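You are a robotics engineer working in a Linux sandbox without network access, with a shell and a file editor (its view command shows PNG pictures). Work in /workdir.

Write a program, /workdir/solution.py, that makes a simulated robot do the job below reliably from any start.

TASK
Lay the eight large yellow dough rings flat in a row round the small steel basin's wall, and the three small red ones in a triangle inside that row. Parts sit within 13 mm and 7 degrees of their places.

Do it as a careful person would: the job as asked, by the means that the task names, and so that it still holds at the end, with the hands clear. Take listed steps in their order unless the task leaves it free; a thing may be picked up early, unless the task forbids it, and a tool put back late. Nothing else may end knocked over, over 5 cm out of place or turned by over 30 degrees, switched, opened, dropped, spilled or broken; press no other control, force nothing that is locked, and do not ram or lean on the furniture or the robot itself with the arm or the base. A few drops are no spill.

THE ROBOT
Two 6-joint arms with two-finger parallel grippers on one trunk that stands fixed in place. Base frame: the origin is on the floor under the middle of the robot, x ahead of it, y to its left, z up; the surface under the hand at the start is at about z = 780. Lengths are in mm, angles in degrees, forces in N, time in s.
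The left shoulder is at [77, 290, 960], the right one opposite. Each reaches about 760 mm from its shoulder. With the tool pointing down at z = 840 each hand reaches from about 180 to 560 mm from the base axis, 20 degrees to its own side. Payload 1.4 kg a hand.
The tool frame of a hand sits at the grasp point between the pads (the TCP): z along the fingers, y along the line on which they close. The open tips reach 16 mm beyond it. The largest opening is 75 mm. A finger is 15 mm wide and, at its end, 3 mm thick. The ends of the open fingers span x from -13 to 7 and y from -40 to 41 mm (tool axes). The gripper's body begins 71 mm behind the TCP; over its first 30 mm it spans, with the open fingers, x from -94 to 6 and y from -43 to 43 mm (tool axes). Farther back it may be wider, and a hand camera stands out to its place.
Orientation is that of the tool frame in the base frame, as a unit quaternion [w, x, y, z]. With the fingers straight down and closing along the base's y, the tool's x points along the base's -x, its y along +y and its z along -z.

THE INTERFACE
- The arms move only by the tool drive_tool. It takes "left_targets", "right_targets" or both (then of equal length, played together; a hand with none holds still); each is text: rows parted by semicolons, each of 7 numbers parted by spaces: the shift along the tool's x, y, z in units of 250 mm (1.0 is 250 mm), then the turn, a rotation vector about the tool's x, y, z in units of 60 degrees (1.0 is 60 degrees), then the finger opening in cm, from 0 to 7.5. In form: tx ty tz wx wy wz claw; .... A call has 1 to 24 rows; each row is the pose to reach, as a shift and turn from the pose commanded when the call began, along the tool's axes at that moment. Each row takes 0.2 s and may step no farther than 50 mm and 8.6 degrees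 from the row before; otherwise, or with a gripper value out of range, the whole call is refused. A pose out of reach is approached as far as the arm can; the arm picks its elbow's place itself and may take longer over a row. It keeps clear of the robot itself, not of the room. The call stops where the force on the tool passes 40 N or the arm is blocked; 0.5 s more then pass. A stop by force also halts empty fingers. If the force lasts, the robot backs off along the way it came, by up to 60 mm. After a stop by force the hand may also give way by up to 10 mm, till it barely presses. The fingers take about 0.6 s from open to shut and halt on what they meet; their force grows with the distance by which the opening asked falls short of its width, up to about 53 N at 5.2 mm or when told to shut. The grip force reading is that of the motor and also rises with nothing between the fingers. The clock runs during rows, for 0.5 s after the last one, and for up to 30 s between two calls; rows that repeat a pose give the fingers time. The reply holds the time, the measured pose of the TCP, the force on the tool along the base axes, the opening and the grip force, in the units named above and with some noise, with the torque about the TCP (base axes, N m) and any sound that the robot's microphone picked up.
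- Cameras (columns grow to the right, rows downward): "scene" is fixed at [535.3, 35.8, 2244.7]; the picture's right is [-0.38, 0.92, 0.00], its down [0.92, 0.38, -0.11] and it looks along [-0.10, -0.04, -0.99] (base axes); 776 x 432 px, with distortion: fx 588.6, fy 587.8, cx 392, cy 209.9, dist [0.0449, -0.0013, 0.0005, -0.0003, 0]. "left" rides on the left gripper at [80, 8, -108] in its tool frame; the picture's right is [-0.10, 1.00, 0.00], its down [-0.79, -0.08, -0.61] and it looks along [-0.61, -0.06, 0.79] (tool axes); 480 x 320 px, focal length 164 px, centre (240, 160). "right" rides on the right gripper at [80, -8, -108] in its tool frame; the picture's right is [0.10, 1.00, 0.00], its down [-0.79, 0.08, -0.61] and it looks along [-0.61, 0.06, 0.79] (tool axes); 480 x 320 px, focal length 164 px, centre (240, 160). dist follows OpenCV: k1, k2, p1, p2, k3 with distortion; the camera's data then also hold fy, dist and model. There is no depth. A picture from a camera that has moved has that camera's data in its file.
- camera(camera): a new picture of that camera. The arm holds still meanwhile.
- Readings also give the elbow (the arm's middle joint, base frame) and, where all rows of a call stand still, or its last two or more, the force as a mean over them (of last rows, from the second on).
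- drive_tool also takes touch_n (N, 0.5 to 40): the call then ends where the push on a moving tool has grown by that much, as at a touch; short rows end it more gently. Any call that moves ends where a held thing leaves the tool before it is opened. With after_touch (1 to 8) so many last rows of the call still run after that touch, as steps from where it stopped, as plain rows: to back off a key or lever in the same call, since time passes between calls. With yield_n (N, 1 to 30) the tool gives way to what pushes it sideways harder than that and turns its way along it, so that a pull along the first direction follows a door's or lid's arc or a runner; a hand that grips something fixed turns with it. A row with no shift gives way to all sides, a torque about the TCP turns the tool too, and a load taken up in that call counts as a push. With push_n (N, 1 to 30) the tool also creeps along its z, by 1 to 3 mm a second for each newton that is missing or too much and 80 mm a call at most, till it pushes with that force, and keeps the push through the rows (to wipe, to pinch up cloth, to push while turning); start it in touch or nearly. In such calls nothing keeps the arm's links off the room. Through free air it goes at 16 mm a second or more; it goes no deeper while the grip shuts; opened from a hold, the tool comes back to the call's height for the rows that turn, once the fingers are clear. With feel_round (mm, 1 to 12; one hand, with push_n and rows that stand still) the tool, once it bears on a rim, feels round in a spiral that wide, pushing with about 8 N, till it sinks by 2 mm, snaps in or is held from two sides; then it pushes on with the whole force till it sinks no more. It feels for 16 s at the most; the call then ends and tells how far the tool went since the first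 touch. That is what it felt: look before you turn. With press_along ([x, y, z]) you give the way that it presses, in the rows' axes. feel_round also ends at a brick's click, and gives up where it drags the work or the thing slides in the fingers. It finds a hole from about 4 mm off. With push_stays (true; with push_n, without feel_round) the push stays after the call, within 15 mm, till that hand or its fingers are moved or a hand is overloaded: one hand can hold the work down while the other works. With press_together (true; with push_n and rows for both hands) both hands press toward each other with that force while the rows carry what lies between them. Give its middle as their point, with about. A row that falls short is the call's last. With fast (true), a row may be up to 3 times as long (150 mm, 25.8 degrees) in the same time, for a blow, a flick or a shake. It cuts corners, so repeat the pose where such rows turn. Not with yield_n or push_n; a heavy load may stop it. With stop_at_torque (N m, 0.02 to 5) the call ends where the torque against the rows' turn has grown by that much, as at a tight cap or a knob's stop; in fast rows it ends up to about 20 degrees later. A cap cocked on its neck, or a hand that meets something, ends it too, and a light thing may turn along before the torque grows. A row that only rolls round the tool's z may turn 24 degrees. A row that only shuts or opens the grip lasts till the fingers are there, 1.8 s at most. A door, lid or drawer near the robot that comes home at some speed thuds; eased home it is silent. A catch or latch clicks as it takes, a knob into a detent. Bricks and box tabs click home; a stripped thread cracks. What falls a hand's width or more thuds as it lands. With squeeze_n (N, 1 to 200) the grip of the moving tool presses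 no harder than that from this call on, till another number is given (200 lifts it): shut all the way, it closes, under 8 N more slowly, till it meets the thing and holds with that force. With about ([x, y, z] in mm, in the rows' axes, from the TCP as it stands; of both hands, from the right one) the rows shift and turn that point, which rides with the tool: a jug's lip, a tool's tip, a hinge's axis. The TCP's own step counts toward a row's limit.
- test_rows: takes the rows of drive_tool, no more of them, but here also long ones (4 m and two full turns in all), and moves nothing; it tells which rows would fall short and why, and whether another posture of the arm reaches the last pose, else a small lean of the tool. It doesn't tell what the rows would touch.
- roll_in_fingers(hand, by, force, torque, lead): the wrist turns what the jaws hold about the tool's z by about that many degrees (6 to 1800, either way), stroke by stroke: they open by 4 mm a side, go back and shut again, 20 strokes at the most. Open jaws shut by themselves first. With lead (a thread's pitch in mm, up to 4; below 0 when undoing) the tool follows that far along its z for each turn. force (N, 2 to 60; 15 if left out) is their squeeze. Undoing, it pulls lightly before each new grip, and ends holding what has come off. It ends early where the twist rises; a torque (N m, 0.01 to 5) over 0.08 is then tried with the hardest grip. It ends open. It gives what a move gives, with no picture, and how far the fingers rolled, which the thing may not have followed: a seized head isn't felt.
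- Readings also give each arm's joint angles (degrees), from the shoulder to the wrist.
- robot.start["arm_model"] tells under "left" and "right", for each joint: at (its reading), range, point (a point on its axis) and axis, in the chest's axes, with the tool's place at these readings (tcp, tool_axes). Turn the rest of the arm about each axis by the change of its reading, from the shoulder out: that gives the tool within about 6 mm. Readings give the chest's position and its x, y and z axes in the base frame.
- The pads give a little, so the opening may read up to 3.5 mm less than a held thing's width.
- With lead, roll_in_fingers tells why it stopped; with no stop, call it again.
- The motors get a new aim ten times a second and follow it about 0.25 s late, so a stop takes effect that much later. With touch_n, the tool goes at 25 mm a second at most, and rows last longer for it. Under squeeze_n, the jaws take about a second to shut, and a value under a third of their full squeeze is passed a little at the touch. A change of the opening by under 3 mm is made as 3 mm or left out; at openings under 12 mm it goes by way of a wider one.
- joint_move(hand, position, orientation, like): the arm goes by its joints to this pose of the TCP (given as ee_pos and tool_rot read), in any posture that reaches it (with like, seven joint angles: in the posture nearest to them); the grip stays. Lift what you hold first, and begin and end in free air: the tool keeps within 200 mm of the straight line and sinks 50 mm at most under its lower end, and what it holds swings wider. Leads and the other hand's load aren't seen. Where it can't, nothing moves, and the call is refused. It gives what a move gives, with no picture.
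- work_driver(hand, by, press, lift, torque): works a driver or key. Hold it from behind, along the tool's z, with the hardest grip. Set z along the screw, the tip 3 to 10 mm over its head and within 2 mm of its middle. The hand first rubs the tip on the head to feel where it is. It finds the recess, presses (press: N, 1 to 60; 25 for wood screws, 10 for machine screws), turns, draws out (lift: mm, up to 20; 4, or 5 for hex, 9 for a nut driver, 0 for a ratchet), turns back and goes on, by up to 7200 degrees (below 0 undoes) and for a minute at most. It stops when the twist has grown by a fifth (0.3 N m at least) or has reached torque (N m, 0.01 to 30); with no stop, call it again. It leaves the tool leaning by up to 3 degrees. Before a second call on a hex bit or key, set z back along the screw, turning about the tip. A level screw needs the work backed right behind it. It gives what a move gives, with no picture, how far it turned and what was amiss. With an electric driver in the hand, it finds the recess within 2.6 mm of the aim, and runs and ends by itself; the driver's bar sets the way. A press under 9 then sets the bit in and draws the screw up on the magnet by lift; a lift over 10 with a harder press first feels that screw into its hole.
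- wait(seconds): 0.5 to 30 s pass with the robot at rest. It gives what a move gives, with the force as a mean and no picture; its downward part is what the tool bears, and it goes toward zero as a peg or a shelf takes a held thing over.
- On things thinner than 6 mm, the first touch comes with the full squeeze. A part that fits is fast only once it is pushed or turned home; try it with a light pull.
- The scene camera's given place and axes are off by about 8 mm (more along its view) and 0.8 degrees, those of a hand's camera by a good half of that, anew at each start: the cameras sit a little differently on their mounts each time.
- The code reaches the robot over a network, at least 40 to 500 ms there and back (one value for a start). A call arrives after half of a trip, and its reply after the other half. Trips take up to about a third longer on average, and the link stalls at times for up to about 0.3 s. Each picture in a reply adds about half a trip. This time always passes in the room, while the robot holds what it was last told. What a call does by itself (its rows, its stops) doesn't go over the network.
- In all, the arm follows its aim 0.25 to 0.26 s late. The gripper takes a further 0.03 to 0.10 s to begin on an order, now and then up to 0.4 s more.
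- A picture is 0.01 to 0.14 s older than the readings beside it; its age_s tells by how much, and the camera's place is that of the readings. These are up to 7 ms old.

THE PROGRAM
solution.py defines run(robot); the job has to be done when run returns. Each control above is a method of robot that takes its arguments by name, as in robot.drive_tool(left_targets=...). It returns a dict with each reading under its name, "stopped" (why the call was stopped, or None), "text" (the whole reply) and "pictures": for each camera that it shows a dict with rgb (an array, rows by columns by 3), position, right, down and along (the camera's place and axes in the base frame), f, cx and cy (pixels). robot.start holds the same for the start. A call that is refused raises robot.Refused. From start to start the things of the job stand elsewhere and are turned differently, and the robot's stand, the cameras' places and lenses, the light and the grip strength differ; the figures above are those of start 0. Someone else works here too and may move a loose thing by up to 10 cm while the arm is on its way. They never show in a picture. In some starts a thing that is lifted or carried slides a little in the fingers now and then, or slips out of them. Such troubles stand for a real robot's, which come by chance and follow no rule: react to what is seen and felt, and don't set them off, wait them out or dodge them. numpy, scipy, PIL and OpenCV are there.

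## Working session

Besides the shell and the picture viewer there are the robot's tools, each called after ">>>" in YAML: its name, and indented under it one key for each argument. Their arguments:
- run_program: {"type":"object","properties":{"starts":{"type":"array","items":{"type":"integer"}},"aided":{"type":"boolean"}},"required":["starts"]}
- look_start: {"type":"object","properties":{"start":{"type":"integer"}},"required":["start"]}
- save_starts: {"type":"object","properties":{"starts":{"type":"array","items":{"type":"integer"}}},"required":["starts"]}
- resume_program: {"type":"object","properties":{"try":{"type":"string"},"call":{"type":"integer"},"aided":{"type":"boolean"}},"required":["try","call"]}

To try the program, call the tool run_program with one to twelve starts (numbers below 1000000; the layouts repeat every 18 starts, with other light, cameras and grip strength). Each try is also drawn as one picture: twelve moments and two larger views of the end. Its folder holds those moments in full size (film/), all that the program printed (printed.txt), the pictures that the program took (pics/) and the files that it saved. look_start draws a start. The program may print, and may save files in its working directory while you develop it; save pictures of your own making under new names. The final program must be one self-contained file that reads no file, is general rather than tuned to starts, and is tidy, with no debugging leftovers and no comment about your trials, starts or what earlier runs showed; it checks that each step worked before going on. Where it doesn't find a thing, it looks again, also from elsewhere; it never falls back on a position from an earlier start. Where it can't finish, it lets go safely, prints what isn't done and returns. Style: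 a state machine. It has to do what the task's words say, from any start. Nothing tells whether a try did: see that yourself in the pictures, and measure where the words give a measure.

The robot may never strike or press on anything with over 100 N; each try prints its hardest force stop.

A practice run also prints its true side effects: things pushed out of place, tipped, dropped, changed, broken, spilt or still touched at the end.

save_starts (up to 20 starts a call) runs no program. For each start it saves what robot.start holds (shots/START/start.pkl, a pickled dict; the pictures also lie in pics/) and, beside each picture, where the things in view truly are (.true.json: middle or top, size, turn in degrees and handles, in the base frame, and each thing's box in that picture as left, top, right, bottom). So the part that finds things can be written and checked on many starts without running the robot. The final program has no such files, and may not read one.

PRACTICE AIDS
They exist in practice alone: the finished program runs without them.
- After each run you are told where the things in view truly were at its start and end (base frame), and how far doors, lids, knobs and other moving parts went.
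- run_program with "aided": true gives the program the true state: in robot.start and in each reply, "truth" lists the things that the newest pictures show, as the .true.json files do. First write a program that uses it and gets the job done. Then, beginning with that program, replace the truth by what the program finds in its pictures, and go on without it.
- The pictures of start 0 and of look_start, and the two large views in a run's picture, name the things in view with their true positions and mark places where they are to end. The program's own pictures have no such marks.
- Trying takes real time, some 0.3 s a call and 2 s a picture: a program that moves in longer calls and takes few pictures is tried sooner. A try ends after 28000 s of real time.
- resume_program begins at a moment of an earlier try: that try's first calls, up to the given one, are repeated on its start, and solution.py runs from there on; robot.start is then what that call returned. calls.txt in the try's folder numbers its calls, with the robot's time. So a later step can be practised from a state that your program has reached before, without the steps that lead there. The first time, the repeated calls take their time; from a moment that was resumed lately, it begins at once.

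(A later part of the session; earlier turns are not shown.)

View /tmp/m0.png

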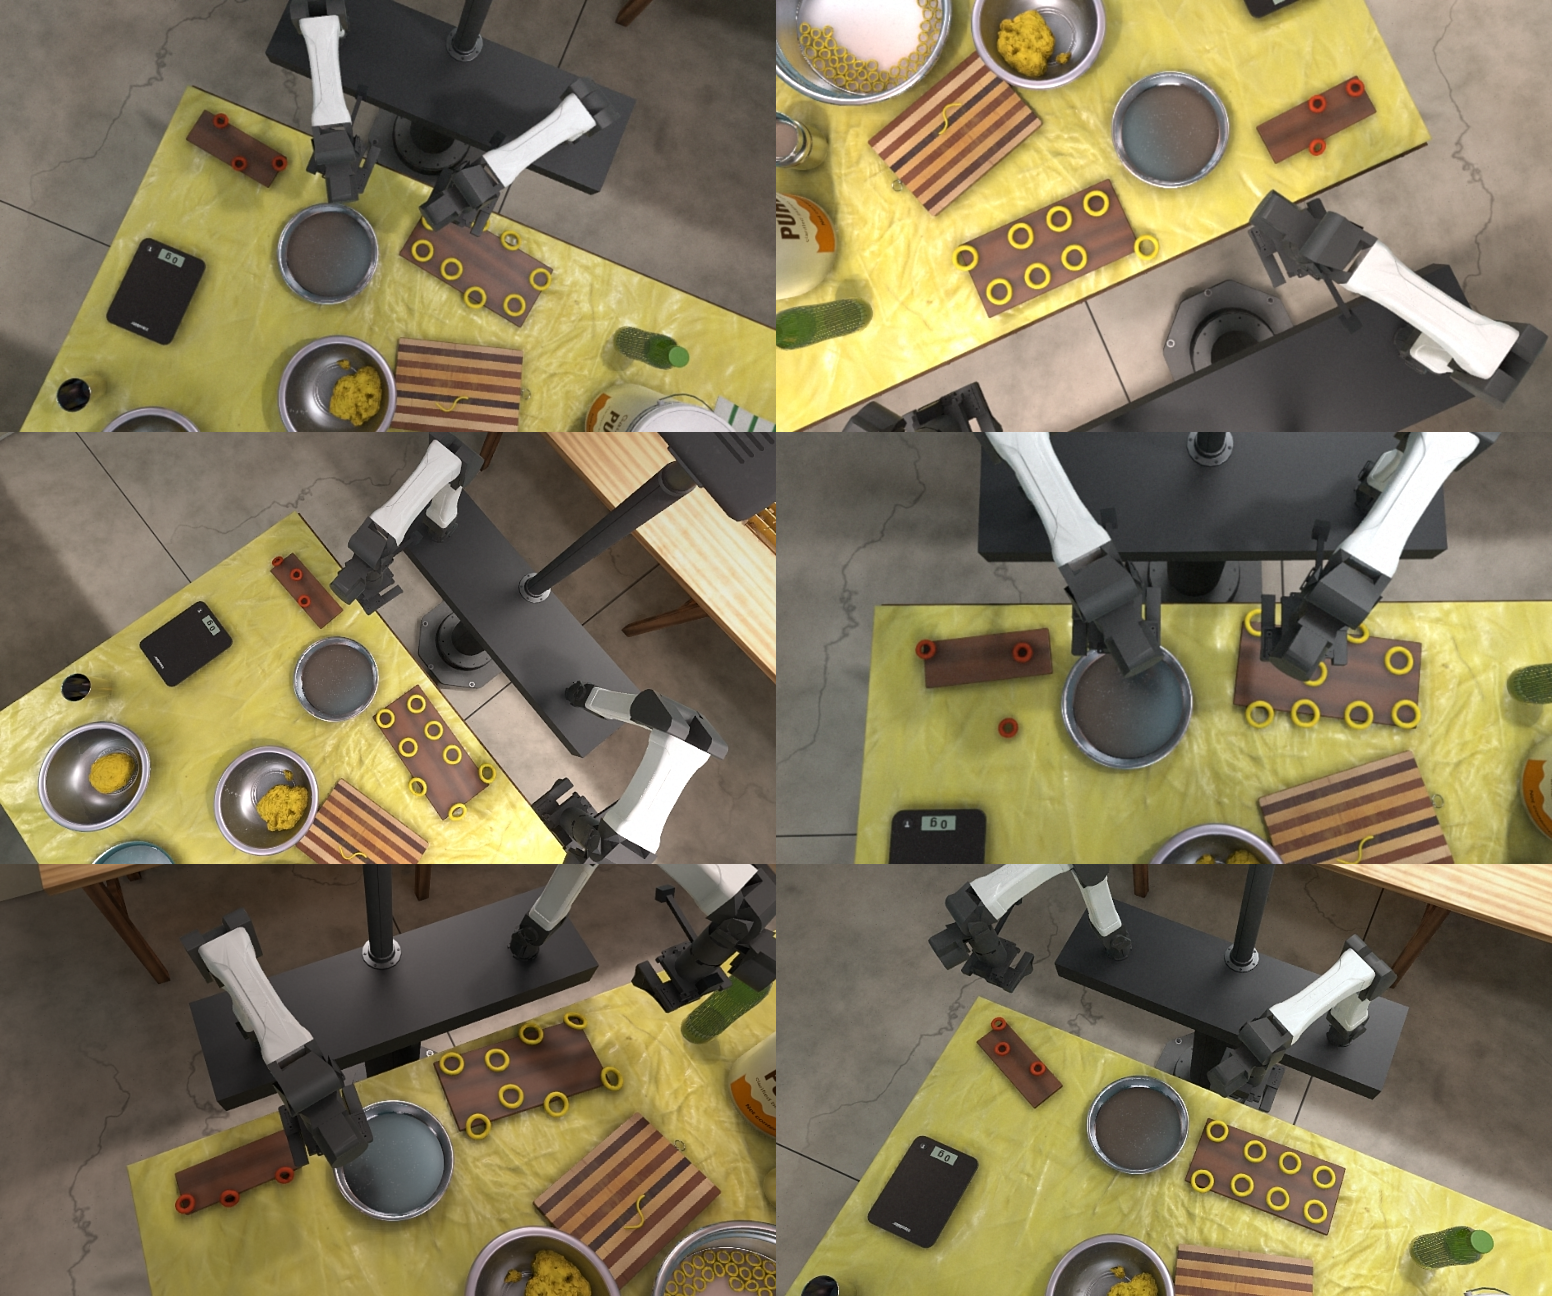

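View /tmp/m1.png

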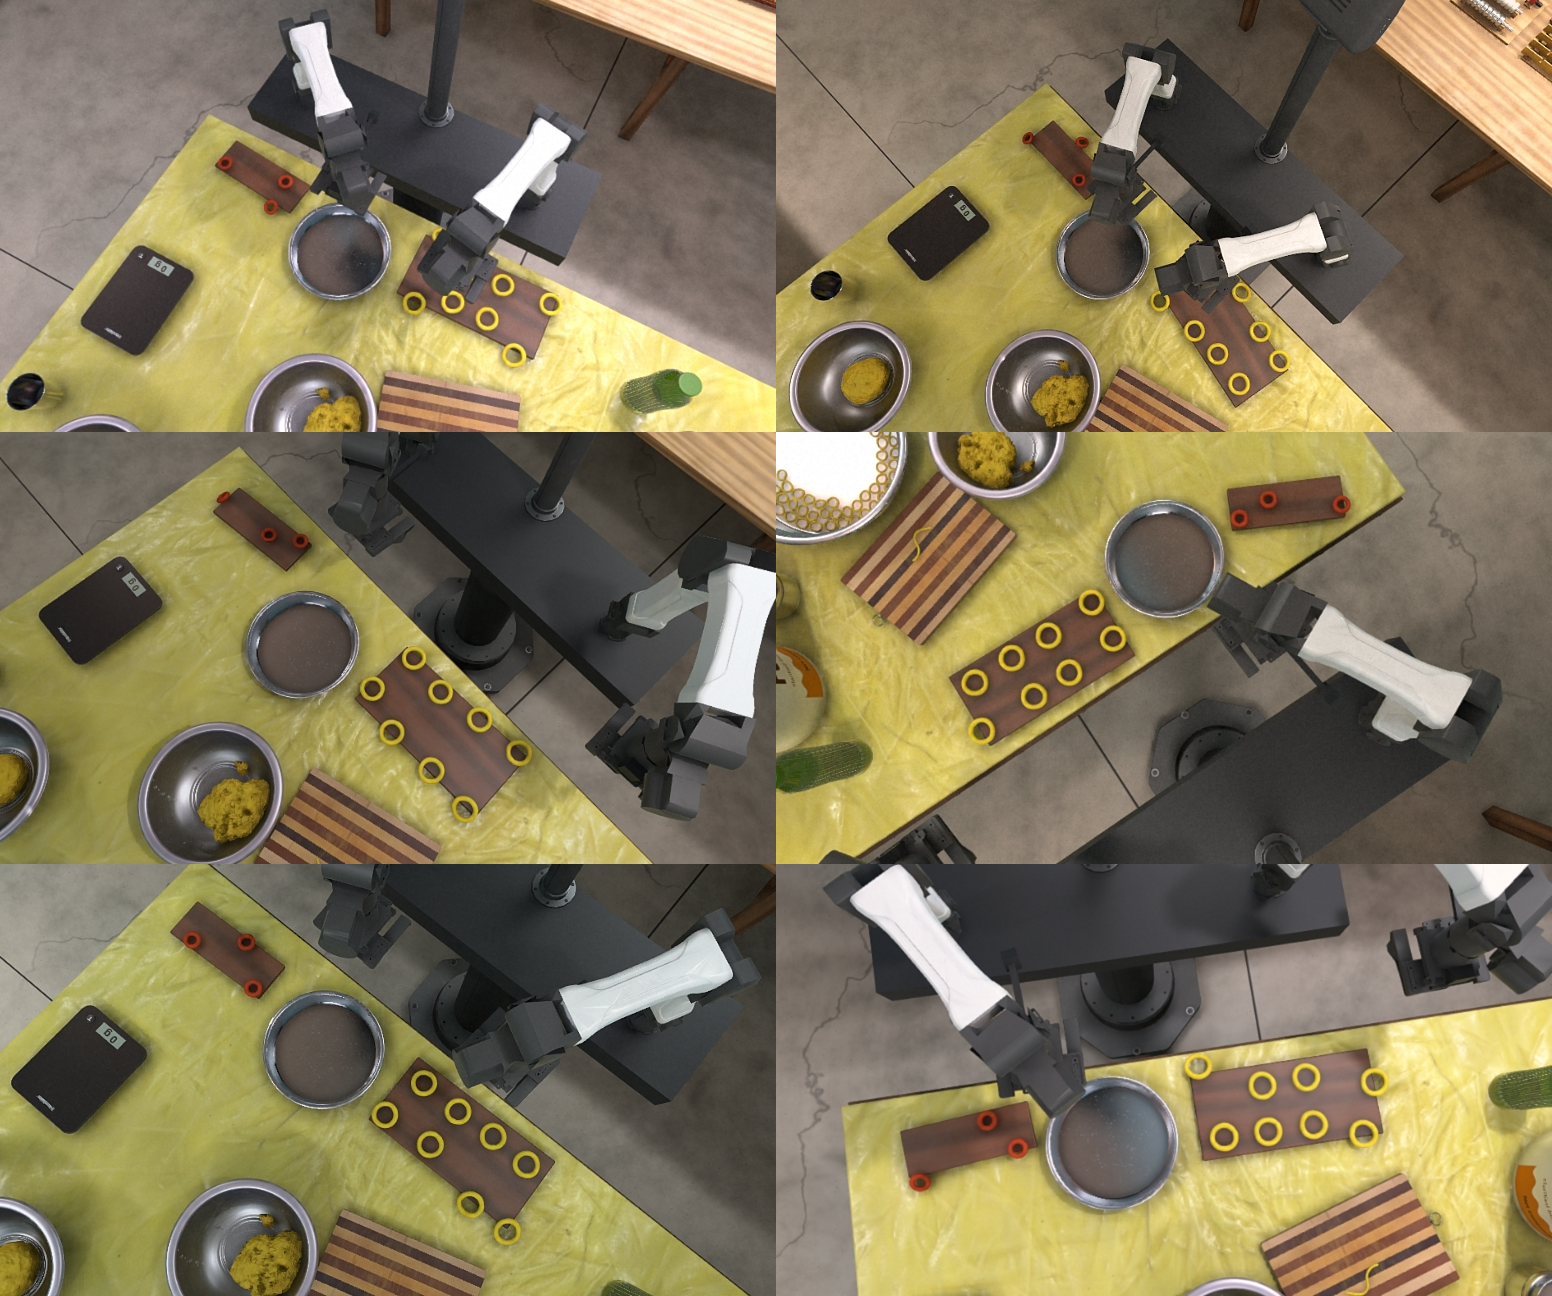

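View /tmp/m2.png

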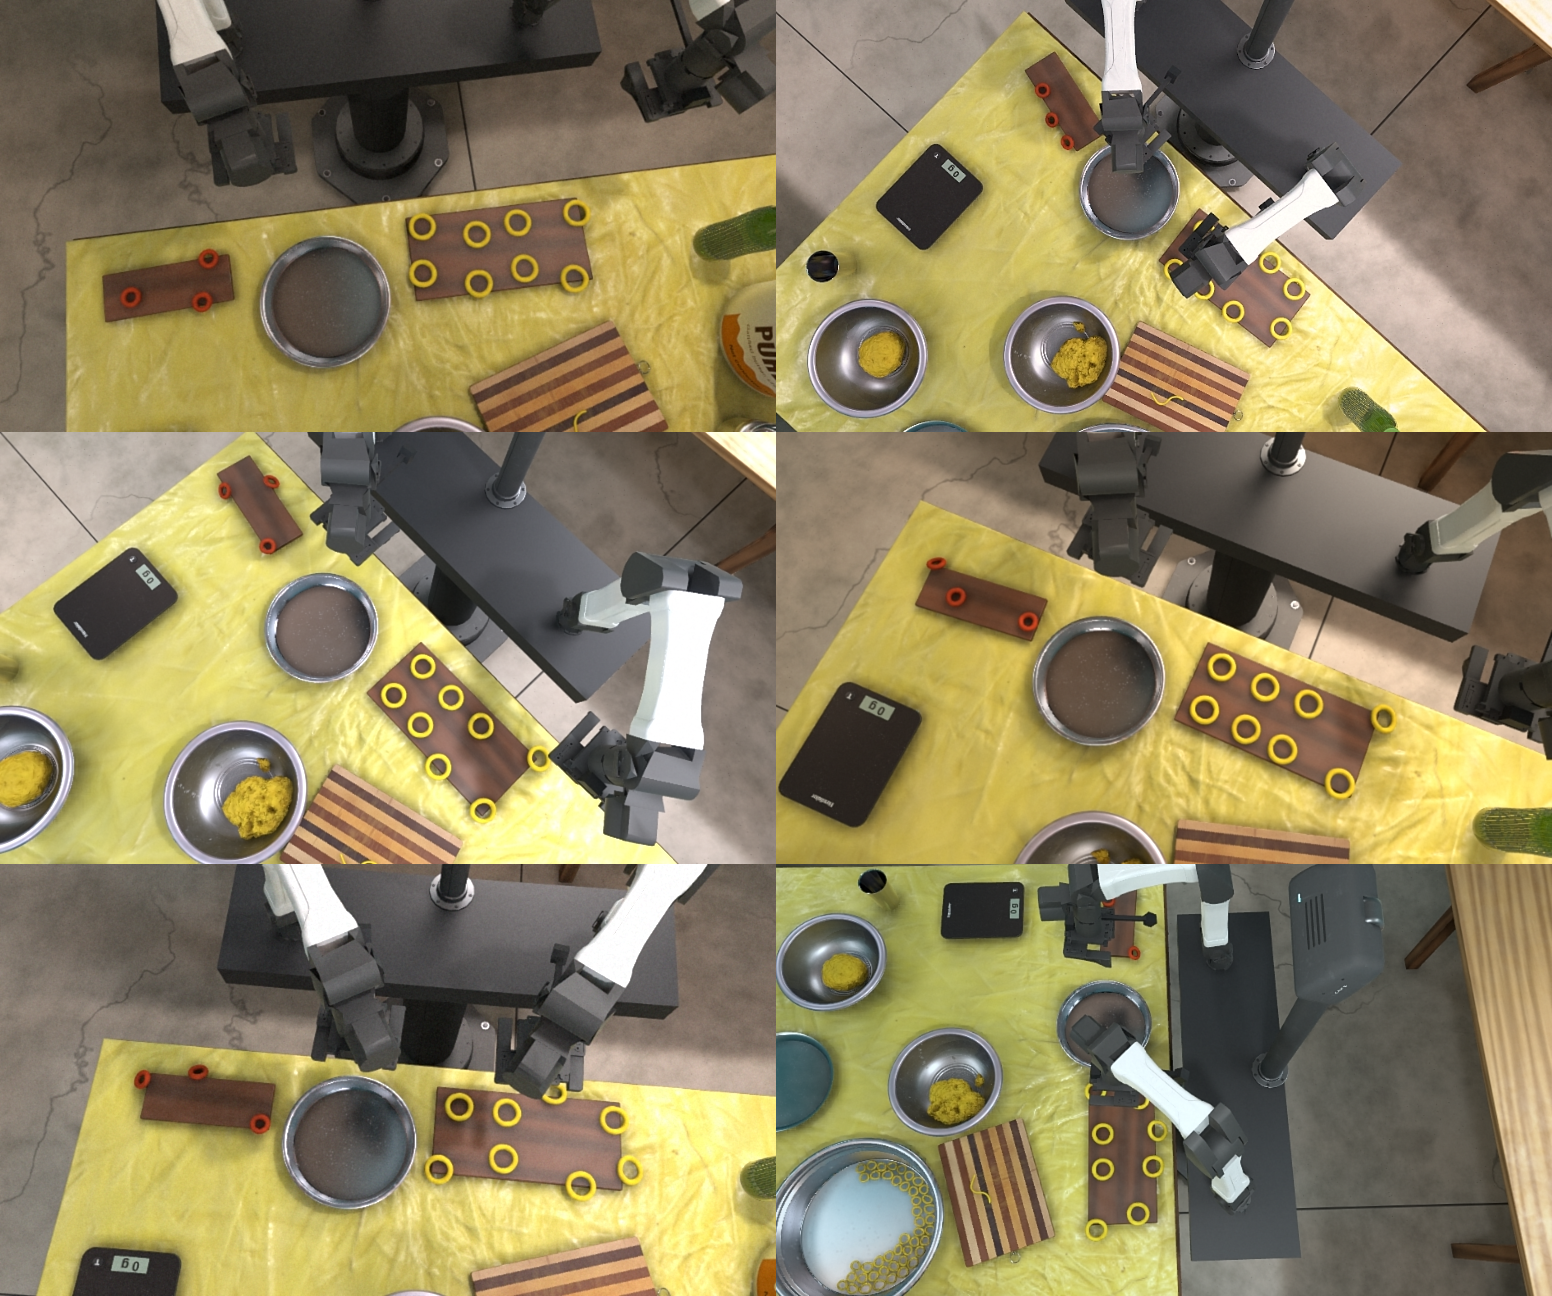

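```bash
cd /workdir; cat > /tmp/a.py <<'E'
import pickle,json,numpy as np
from PIL import Image
im=Image.new('RGB',(1440,960+480))
st=pickle.load(open(f'shots/3/start.pkl','rb'))
im.paste(Image.fromarray(st['pictures']['left']['rgb']).resize((1440,960),Image.BICUBIC),(0,0))
im.paste(Image.open('runs/002_start1/pics/000_scene.png').crop((325,60,465,200)).resize((480,480),Image.BICUBIC),(0,960))
st=pickle.load(open(f'shots/15/start.pkl','rb'))
im.paste(Image.fromarray(st['pictures']['scene']['rgb']).crop((240,170,480,330)).resize((720,480),Image.BICUBIC),(480,960))
im.save('/tmp/m0.png')
E
python3 /tmp/a.py
```

```text
(no output)
```

View /tmp/m0.png

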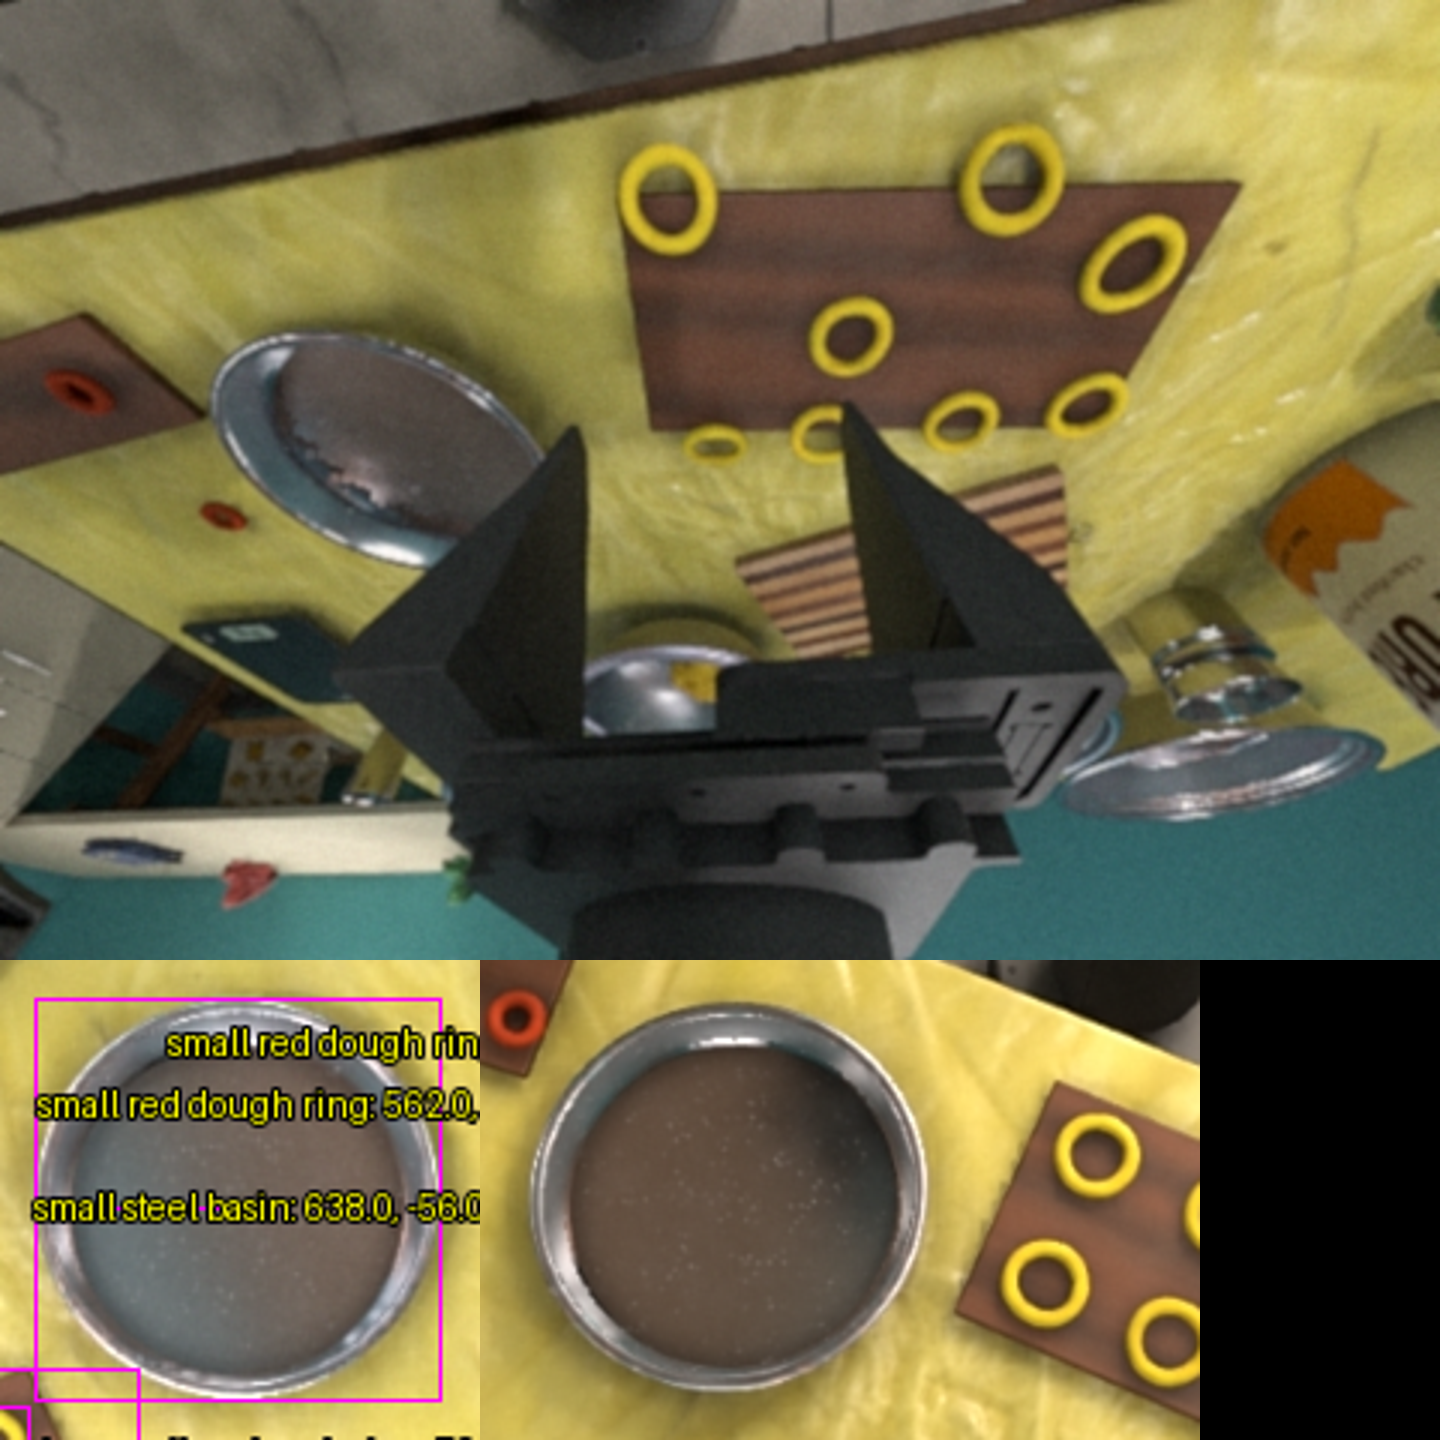

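```bash
cd /workdir; cat > solution.py <<'E'
import time, pickle, numpy as np
from scipy.spatial.transform import Rotation as Rot
def quat(R):
    q=Rot.from_matrix(R).as_quat(); return [float(q[3]),float(q[0]),float(q[1]),float(q[2])]
R0=np.diag([-1.,1,-1])
def run(robot):
    log=[]
    def c(name,**k):
        t=time.time()
        try: r=getattr(robot,name)(**k)
        except robot.Refused as e:
            print(name,k,'REFUSED',e); return None
        print('==',name,k,'%.1fs'%(time.time()-t),list(r.get('pictures',{})) if isinstance(r,dict) else type(r))
        print(r['text'])
        log.append((name,k,r)); return r
    print([a for a in dir(robot) if not a.startswith('_')])
    c('drive_tool',left_targets='0 0 0 0 0 0 2;0 0 0 0 0 0 2')
    c('drive_tool',left_targets='0 0 0.1 0 0 0 2',right_targets='0 0 0.1 0 0 0 2')
    c('test_rows',left_targets='-1 0 0.5 0 0 0 2;-1.5 0 0.5 0 0 0 2')
    c('joint_move',hand='left',position=[400,200,900],orientation=quat(R0))
    c('camera',camera='left')
    c('wait',seconds=0.5)
    # hands look at each other
    c('joint_move',hand='left',position=[400,150,1000],orientation=quat(Rot.from_euler('z',-90,degrees=True).as_matrix()@Rot.from_euler('y',-45,degrees=True).as_matrix()@R0))
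    c('joint_move',hand='right',position=[400,-20,1020],orientation=quat(R0))
    c('camera',camera='left')
    c('camera',camera='scene')
    pickle.dump(log,open('log.pkl','wb'))
E
```

```text
(no output)
```

>>> run_program:
  starts: [0]
  aided: true

```text
start 0: the program ran to its end; ended at 7 s after 10 calls; force stops 0; side effects: none; picture: runs/003_start0/film.png
truly, at the start (base frame, mm): small steel basin middle [547.0, -106.0, 799.0], turned -87.0 degrees; large yellow dough ring middle [404.0, 393.0, 797.0], turned 47.0 degrees; large yellow dough ring middle [343.0, 293.0, 794.0], turned 155.0 degrees; large yellow dough ring middle [331.0, 205.0, 794.0], turned 128.0 degrees; large yellow dough ring middle [371.0, 97.0, 797.0], turned 178.0 degrees; large yellow dough ring middle [487.0, 358.0, 797.0], turned 84.0 degrees; large yellow dough ring middle [507.0, 264.0, 797.0], turned -55.0 degrees; large yellow dough ring middle [466.0, 185.0, 797.0], turned -21.0 degrees; large yellow dough ring middle [452.0, 103.0, 797.0], turned -82.0 degrees; small red dough ring middle [390.0, -306.0, 797.0], turned -104.0 degrees; small red dough ring middle [430.0, -397.0, 797.0], turned -13.0 degrees; small red dough ring middle [349.0, -483.0, 797.0], turned -48.0 degrees; wide pastry board middle [426.0, 235.0, 786.0], turned -98.0 degrees; narrow pastry board middle [397.0, -422.0, 786.0], turned -98.0 degrees
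truly, at the end (base frame, mm): small steel basin middle [547.0, -106.0, 799.0], turned -87.0 degrees; large yellow dough ring middle [404.0, 393.0, 797.0], turned 47.0 degrees; large yellow dough ring middle [343.0, 293.0, 794.0], turned 155.0 degrees; large yellow dough ring middle [331.0, 205.0, 794.0], turned 128.0 degrees; large yellow dough ring middle [371.0, 97.0, 797.0], turned 178.0 degrees; large yellow dough ring middle [487.0, 358.0, 797.0], turned 84.0 degrees; large yellow dough ring middle [507.0, 264.0, 797.0], turned -55.0 degrees; large yellow dough ring middle [466.0, 185.0, 797.0], turned -21.0 degrees; large yellow dough ring middle [452.0, 103.0, 797.0], turned -82.0 degrees; small red dough ring middle [390.0, -306.0, 797.0], turned -104.0 degrees; small red dough ring middle [430.0, -397.0, 797.0], turned -13.0 degrees; small red dough ring middle [349.0, -483.0, 797.0], turned -48.0 degrees; wide pastry board middle [426.0, 235.0, 786.0], turned -98.0 degrees; narrow pastry board middle [397.0, -422.0, 786.0], turned -98.0 degrees; striped board middle [722.0, 309.0, 788.0], turned -73.0 degrees; dough scrap middle [776.0, 33.0, 794.0]
force: 0.0
left_joint angles: [14.3, 28.8, 0.0, 87.5, 66.4, 89.7, 16.7]
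left_elbow: [203.1, 264.0, 1191.1]
right_ee_pos: [309.4, -120.9, 979.4]
right_tool_rot: [0.0, -0.008, 1.0, 0.008]
right_wrist_force: [1.2, 1.1, 0.7]
right_wrist_torque: [-0.04, 0.01, 0.04]
right_gripper_width: 20.5
right_gripper_force: 0.0
right_joint angles: [31.1, 15.4, 0.0, 87.2, 76.9, 89.2, 30.2]
right_elbow: [136.9, -253.1, 1215.1]
chest position: [0.2, -0.0, 960.0]
chest axes: [[1.0, 0.0, 0.0], [0.0, 1.0, 0.0], [0.0, 0.0, 1.0]]
== camera {'camera': 'left'} 1.2s ['left']
taken
== wait {'seconds': 0.5} 1.1s []
clock: 5.0
left_ee_pos: [391.0, 202.9, 899.7]
left_tool_rot: [-0.015, -0.01, 1.0, 0.001]
left_wrist_force: [-2.4, 0.7, -0.9]
left_mean force: [-2.99, 1.07, -0.8]
left_wrist_torque: [0.02, 0.02, 0.03]
left_gripper_width: 20.5
left_gripper_force: 0.0
left_joint angles: [14.3, 28.8, 0.0, 87.0, 65.8, 89.7, 15.3]
left_elbow: [203.1, 264.0, 1191.1]
right_ee_pos: [309.4, -121.0, 979.3]
right_tool_rot: [0.0, -0.008, 1.0, 0.008]
right_wrist_force: [1.8, 0.7, 1.9]
right_mean force: [1.3, 0.98, 1.14]
right_wrist_torque: [-0.04, 0.04, -0.02]
right_gripper_width: 20.5
right_gripper_force: 0.2
right_joint angles: [31.1, 15.4, 0.0, 87.2, 76.9, 89.2, 30.2]
right_elbow: [136.9, -253.1, 1215.1]
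chest position: [0.2, -0.0, 960.0]
chest axes: [[1.0, 0.0, 0.0], [0.0, 1.0, 0.0], [0.0, 0.0, 1.0]]
== joint_move {'hand': 'left', 'position': [400, 150, 1000], 'orientation': [0.27059805007309856, 0.6532814824381882, 0.6532814824381884, -0.2705980500730985]} 1.5s []
clock: 6.3
left_ee_pos: [404.5, 153.1, 994.5]
left_tool_rot: [0.252, 0.635, 0.683, -0.259]
left_wrist_force: [3.1, -1.4, 1.2]
left_wrist_torque: [0.03, -0.04, 0.03]
left_gripper_width: 20.5
left_gripper_force: 0.1
left_joint angles: [11.0, 14.3, 0.0, 88.6, 66.2, 48.8, -70.8]
left_elbow: [143.2, 283.8, 1216.0]
right_ee_pos: [309.3, -121.0, 979.3]
right_tool_rot: [0.0, -0.008, 1.0, 0.008]
right_wrist_force: [0.9, 0.5, 1.2]
right_wrist_torque: [-0.03, 0.03, 0.01]
right_gripper_width: 20.5
right_gripper_force: 0.0
right_joint angles: [31.1, 15.4, 0.0, 87.3, 76.9, 89.2, 30.2]
right_elbow: [136.9, -253.1, 1215.1]
chest position: [0.2, -0.0, 960.0]
chest axes: [[1.0, 0.0, 0.0], [0.0, 1.0, 0.0], [0.0, 0.0, 1.0]]
joint_move {'hand': 'right', 'position': [400, -20, 1020], 'orientation': [0.0, 0.0, 1.0, 0.0]} REFUSED it found no way there; nothing moved
== camera {'camera': 'left'} 1.0s ['left']
taken
== camera {'camera': 'scene'} 1.3s ['scene']
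taken
```

```bash
cd /workdir; ls -R runs | head -60
```

```text
runs:
002_start1
003_start0

runs/002_start1:
pics

runs/002_start1/pics:
000_left.json
000_left.png
000_right.json
000_right.png
000_scene.json
000_scene.png

runs/003_start0:
calls.txt
film
film.png
log.pkl
pics
printed.txt
solution.py

runs/003_start0/film:
00_0s.png
01_0s.png
02_6s.png
03_6s.png
04_6s.png
05_6s.png
06_7s.png
07_7s.png
08_7s.png
09_7s.png
10_7s.png
11_7s.png

runs/003_start0/pics:
000_left.json
000_left.png
000_right.json
000_right.png
000_scene.json
000_scene.png
005_left.json
005_left.png
010_left.json
010_left.png
011_scene.json
011_scene.png
```

```bash
cd /workdir; grep -v -E '^(right_|chest|left_elbow|left_wrist_torque|left_gripper_f)' runs/003_start0/printed.txt | head -60; cat runs/003_start0/calls.txt
```

```text
['Refused', 'start']
== drive_tool {'left_targets': '0 0 0 0 0 0 2;0 0 0 0 0 0 2'} 1.3s []
clock: 1.4
left_ee_pos: [304.6, 132.5, 999.7]
left_tool_rot: [0.001, 0.009, 1.0, -0.008]
left_wrist_force: [-0.3, 0.3, 0.1]
left_mean force: [-0.08, -0.08, 0.02]
left_gripper_width: 20.5
left_joint angles: [29.9, 13.3, 0.0, 85.1, 81.1, 89.3, 28.9]
left joints allow a turn about the tool's z of: [150.0, -90.0]
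== drive_tool {'left_targets': '0 0 0.1 0 0 0 2', 'right_targets': '0 0 0.1 0 0 0 2'} 1.4s []
clock: 2.7
left_ee_pos: [306.1, 131.9, 980.8]
left_tool_rot: [0.002, 0.008, 1.0, -0.008]
left_wrist_force: [0.7, -0.5, 1.6]
left_gripper_width: 20.5
left_joint angles: [29.8, 13.3, 0.0, 89.5, 76.6, 89.3, 29.0]
left joints allow a turn about the tool's z of: [150.0, -90.0]
right joints allow a turn about the tool's z of: [90.0, -150.0]
== test_rows {'left_targets': '-1 0 0.5 0 0 0 2;-1.5 0 0.5 0 0 0 2'} 0.3s []
left hand would fall short: row 1, 2 (row 1: joint 4 at its end (1 is at the shoulder); short by 60.0 mm and 0.0 degrees; no clear posture reaches the last pose from here)
== joint_move {'hand': 'left', 'position': [400, 200, 900], 'orientation': [0.0, 0.0, 1.0, 0.0]} 1.0s []
clock: 3.7
left_ee_pos: [386.2, 203.2, 898.6]
left_tool_rot: [-0.023, -0.021, 1.0, 0.004]
left_wrist_force: [-4.1, 0.9, -1.1]
left_gripper_width: 20.5
left_joint angles: [14.3, 28.8, 0.0, 87.5, 66.4, 89.7, 16.7]
== camera {'camera': 'left'} 1.2s ['left']
taken
== wait {'seconds': 0.5} 1.1s []
clock: 5.0
left_ee_pos: [391.0, 202.9, 899.7]
left_tool_rot: [-0.015, -0.01, 1.0, 0.001]
left_wrist_force: [-2.4, 0.7, -0.9]
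left_mean force: [-2.99, 1.07, -0.8]
left_gripper_width: 20.5
left_joint angles: [14.3, 28.8, 0.0, 87.0, 65.8, 89.7, 15.3]
== joint_move {'hand': 'left', 'position': [400, 150, 1000], 'orientation': [0.27059805007309856, 0.6532814824381882, 0.6532814824381884, -0.2705980500730985]} 1.5s []
clock: 6.3
left_ee_pos: [404.5, 153.1, 994.5]
left_tool_rot: [0.252, 0.635, 0.683, -0.259]
left_wrist_force: [3.1, -1.4, 1.2]
left_gripper_width: 20.5
left_joint angles: [11.0, 14.3, 0.0, 88.6, 66.2, 48.8, -70.8]
joint_move {'hand': 'right', 'position': [400, -20, 1020], 'orientation': [0.0, 0.0, 1.0, 0.0]} REFUSED it found no way there; nothing moved
== camera {'camera': 'left'} 1.0s ['left']
taken
== camera {'camera': 'scene'} 1.3s ['scene']
taken
1 1.4 s drive_tool
2 2.7 s drive_tool
3 2.8 s test_rows
4 3.7 s joint_move
5 3.8 s camera
6 5.0 s wait
7 6.3 s joint_move
8 6.4 s camera
9 6.6 s camera
```

View /workdir/runs/003_start0/film.png

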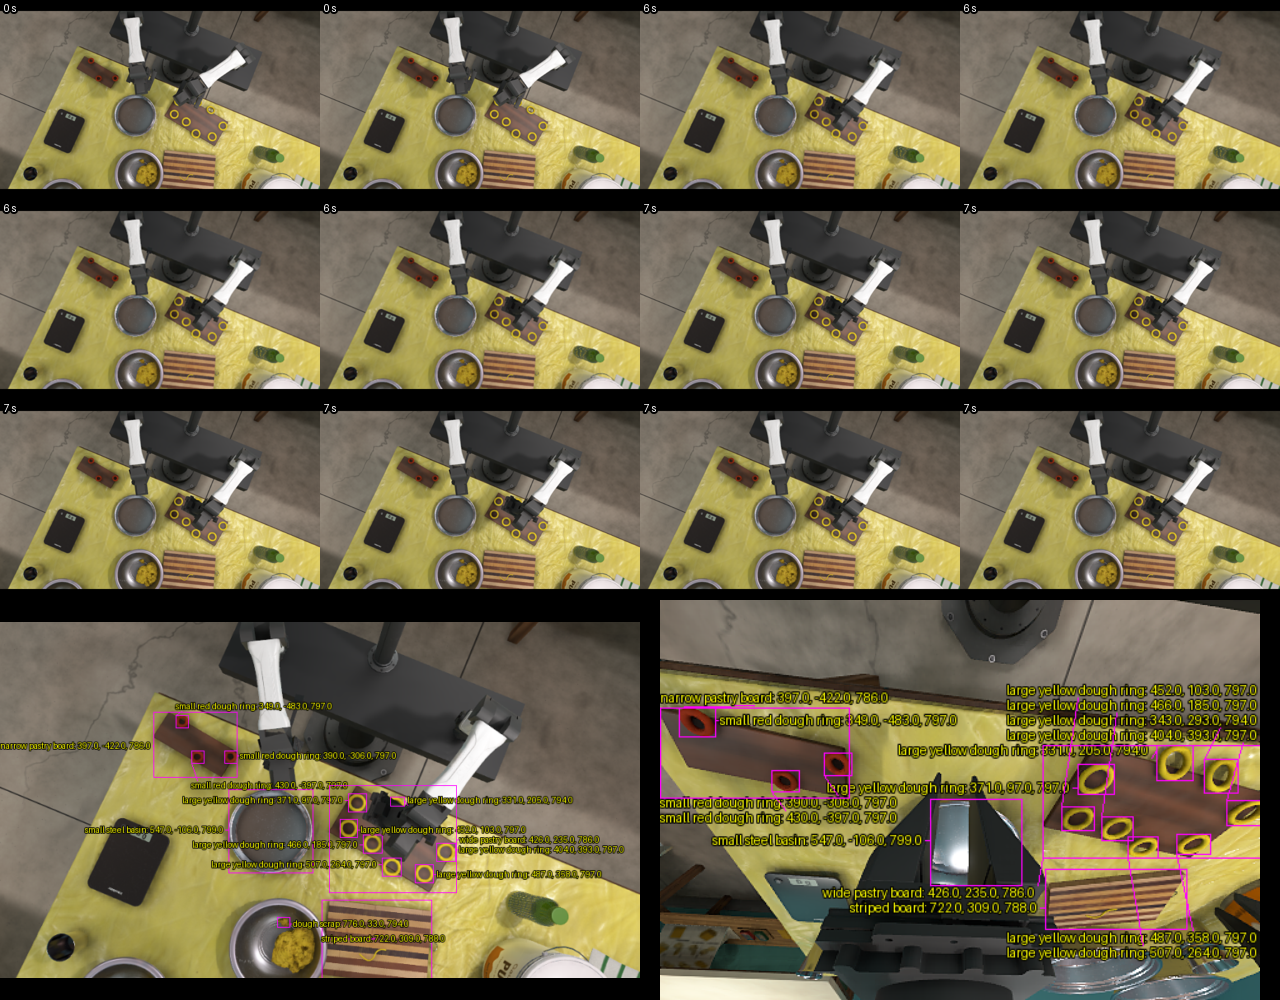

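```bash
cd /workdir; python3 -c "
from PIL import Image
im=Image.new('RGB',(1440,960+640))
im.paste(Image.open('runs/003_start0/pics/010_left.png').resize((1440,960),Image.BICUBIC),(0,0))
im.paste(Image.open('runs/003_start0/pics/005_left.png').resize((960,640),Image.BICUBIC),(0,960))
im.save('/tmp/m0.png')"; python3 -c "
import pickle
L=pickle.load(open('/workdir/runs/003_start0/log.pkl','rb'))
for n,k,r in L[:5]: print(n,list(r.keys()))
print(L[4][2]['truth'] if 'truth' in L[4][2] else None)
"
```

```text
drive_tool ['stopped', 'text', 'clock', 'left_ee_pos', 'left_tool_rot', 'left_wrist_force', 'left_mean force', 'left_wrist_torque', 'left_gripper_width', 'left_gripper_force', 'left_joint angles', 'left_elbow', 'right_ee_pos', 'right_tool_rot', 'right_wrist_force', 'right_mean force', 'right_wrist_torque', 'right_gripper_width', 'right_gripper_force', 'right_joint angles', 'right_elbow', "left joints allow a turn about the tool's z of", 'chest position', 'chest axes', 'truth', 'pictures']
drive_tool ['stopped', 'text', 'clock', 'left_ee_pos', 'left_tool_rot', 'left_wrist_force', 'left_wrist_torque', 'left_gripper_width', 'left_gripper_force', 'left_joint angles', 'left_elbow', 'right_ee_pos', 'right_tool_rot', 'right_wrist_force', 'right_wrist_torque', 'right_gripper_width', 'right_gripper_force', 'right_joint angles', 'right_elbow', "left joints allow a turn about the tool's z of", "right joints allow a turn about the tool's z of", 'chest position', 'chest axes', 'truth', 'pictures']
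test_rows ['stopped', 'text', 'left hand would fall short', 'truth', 'pictures']
joint_move ['stopped', 'text', 'clock', 'left_ee_pos', 'left_tool_rot', 'left_wrist_force', 'left_wrist_torque', 'left_gripper_width', 'left_gripper_force', 'left_joint angles', 'left_elbow', 'right_ee_pos', 'right_tool_rot', 'right_wrist_force', 'right_wrist_torque', 'right_gripper_width', 'right_gripper_force', 'right_joint angles', 'right_elbow', 'chest position', 'chest axes', 'truth', 'pictures']
camera ['stopped', 'text', 'taken', 'truth', 'pictures']
[{'name': 'small steel basin', 'centre': [547.0, -106.0, 799.0], 'size': [243.0, 243.0, 38.0], 'yaw': -87.0, 'tilt': 0, 'foot_top_z': [780.0, 817.0]}, {'name': 'large yellow dough ring', 'centre': [404.0, 393.0, 797.0], 'size': [54.0, 54.0, 10.0], 'yaw': 47.0, 'tilt': 0, 'foot_top_z': [792.0, 802.0]}, {'name': 'large yellow dough ring', 'centre': [343.0, 293.0, 794.0], 'size': [54.0, 54.0, 10.0], 'yaw': 155.0, 'tilt': 24, 'foot_top_z': [776.0, 812.0]}, {'name': 'large yellow dough ring', 'centre': [331.0, 205.0, 794.0], 'size': [54.0, 54.0, 10.0], 'yaw': 128.0, 'tilt': 24, 'foot_top_z': [774.0, 814.0]}, {'name': 'large yellow dough ring', 'centre': [371.0, 97.0, 797.0], 'size': [54.0, 54.0, 10.0], 'yaw': 178.0, 'tilt': 0, 'foot_top_z': [792.0, 802.0]}, {'name': 'large yellow dough ring', 'centre': [487.0, 358.0, 797.0], 'size': [54.0, 54.0, 10.0], 'yaw': 84.0, 'tilt': 0, 'foot_top_z': [792.0, 802.0]}, {'name': 'large yellow dough ring', 'centre': [507.0, 264.0, 797.0], 'size': [54.0, 54.0, 10.0], 'yaw': -55.0, 'tilt': 0, 'foot_top_z': [792.0, 802.0]}, {'name': 'large yellow dough ring', 'centre': [466.0, 185.0, 797.0], 'size': [54.0, 54.0, 10.0], 'yaw': -21.0, 'tilt': 0, 'foot_top_z': [792.0, 802.0]}, {'name': 'large yellow dough ring', 'centre':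 [452.0, 103.0, 797.0], 'size': [54.0, 54.0, 10.0], 'yaw': -82.0, 'tilt': 0, 'foot_top_z': [792.0, 802.0]}, {'name': 'small red dough ring', 'centre': [390.0, -306.0, 797.0], 'size': [38.0, 38.0, 10.0], 'yaw': -104.0, 'tilt': 0, 'foot_top_z': [792.0, 802.0]}, {'name': 'small red dough ring', 'centre': [430.0, -397.0, 797.0], 'size': [38.0, 38.0, 10.0], 'yaw': -13.0, 'tilt': 0, 'foot_top_z': [792.0, 802.0]}, {'name': 'small red dough ring', 'centre': [349.0, -483.0, 797.0], 'size': [38.0, 38.0, 10.0], 'yaw': -48.0, 'tilt': 0, 'foot_top_z': [792.0, 802.0]}, {'name': 'wide pastry board', 'centre': [426.0, 235.0, 786.0], 'size': [345.0, 165.0, 12.0], 'yaw': -98.0, 'tilt': 0, 'foot_top_z': [780.0, 792.0]}, {'name': 'narrow pastry board', 'centre': [397.0, -422.0, 786.0], 'size': [240.0, 90.0, 12.0], 'yaw': -98.0, 'tilt': 0, 'foot_top_z': [780.0, 792.0]}, {'name': 'striped board', 'centre': [722.0, 309.0, 788.0], 'size': [306.0, 210.0, 16.0], 'yaw': -73.0, 'tilt': 0, 'foot_top_z': [780.0, 796.0]}, {'name': 'dough strand', 'centre': [760.0, 305.0, 798.0], 'corners': [[780.0, 288.0, 798.0], [735.0, 337.0, 798.0], [731.0, 337.0, 798.0], [774.0, 269.0, 798.0]], 'top_z': 800.0}]
```

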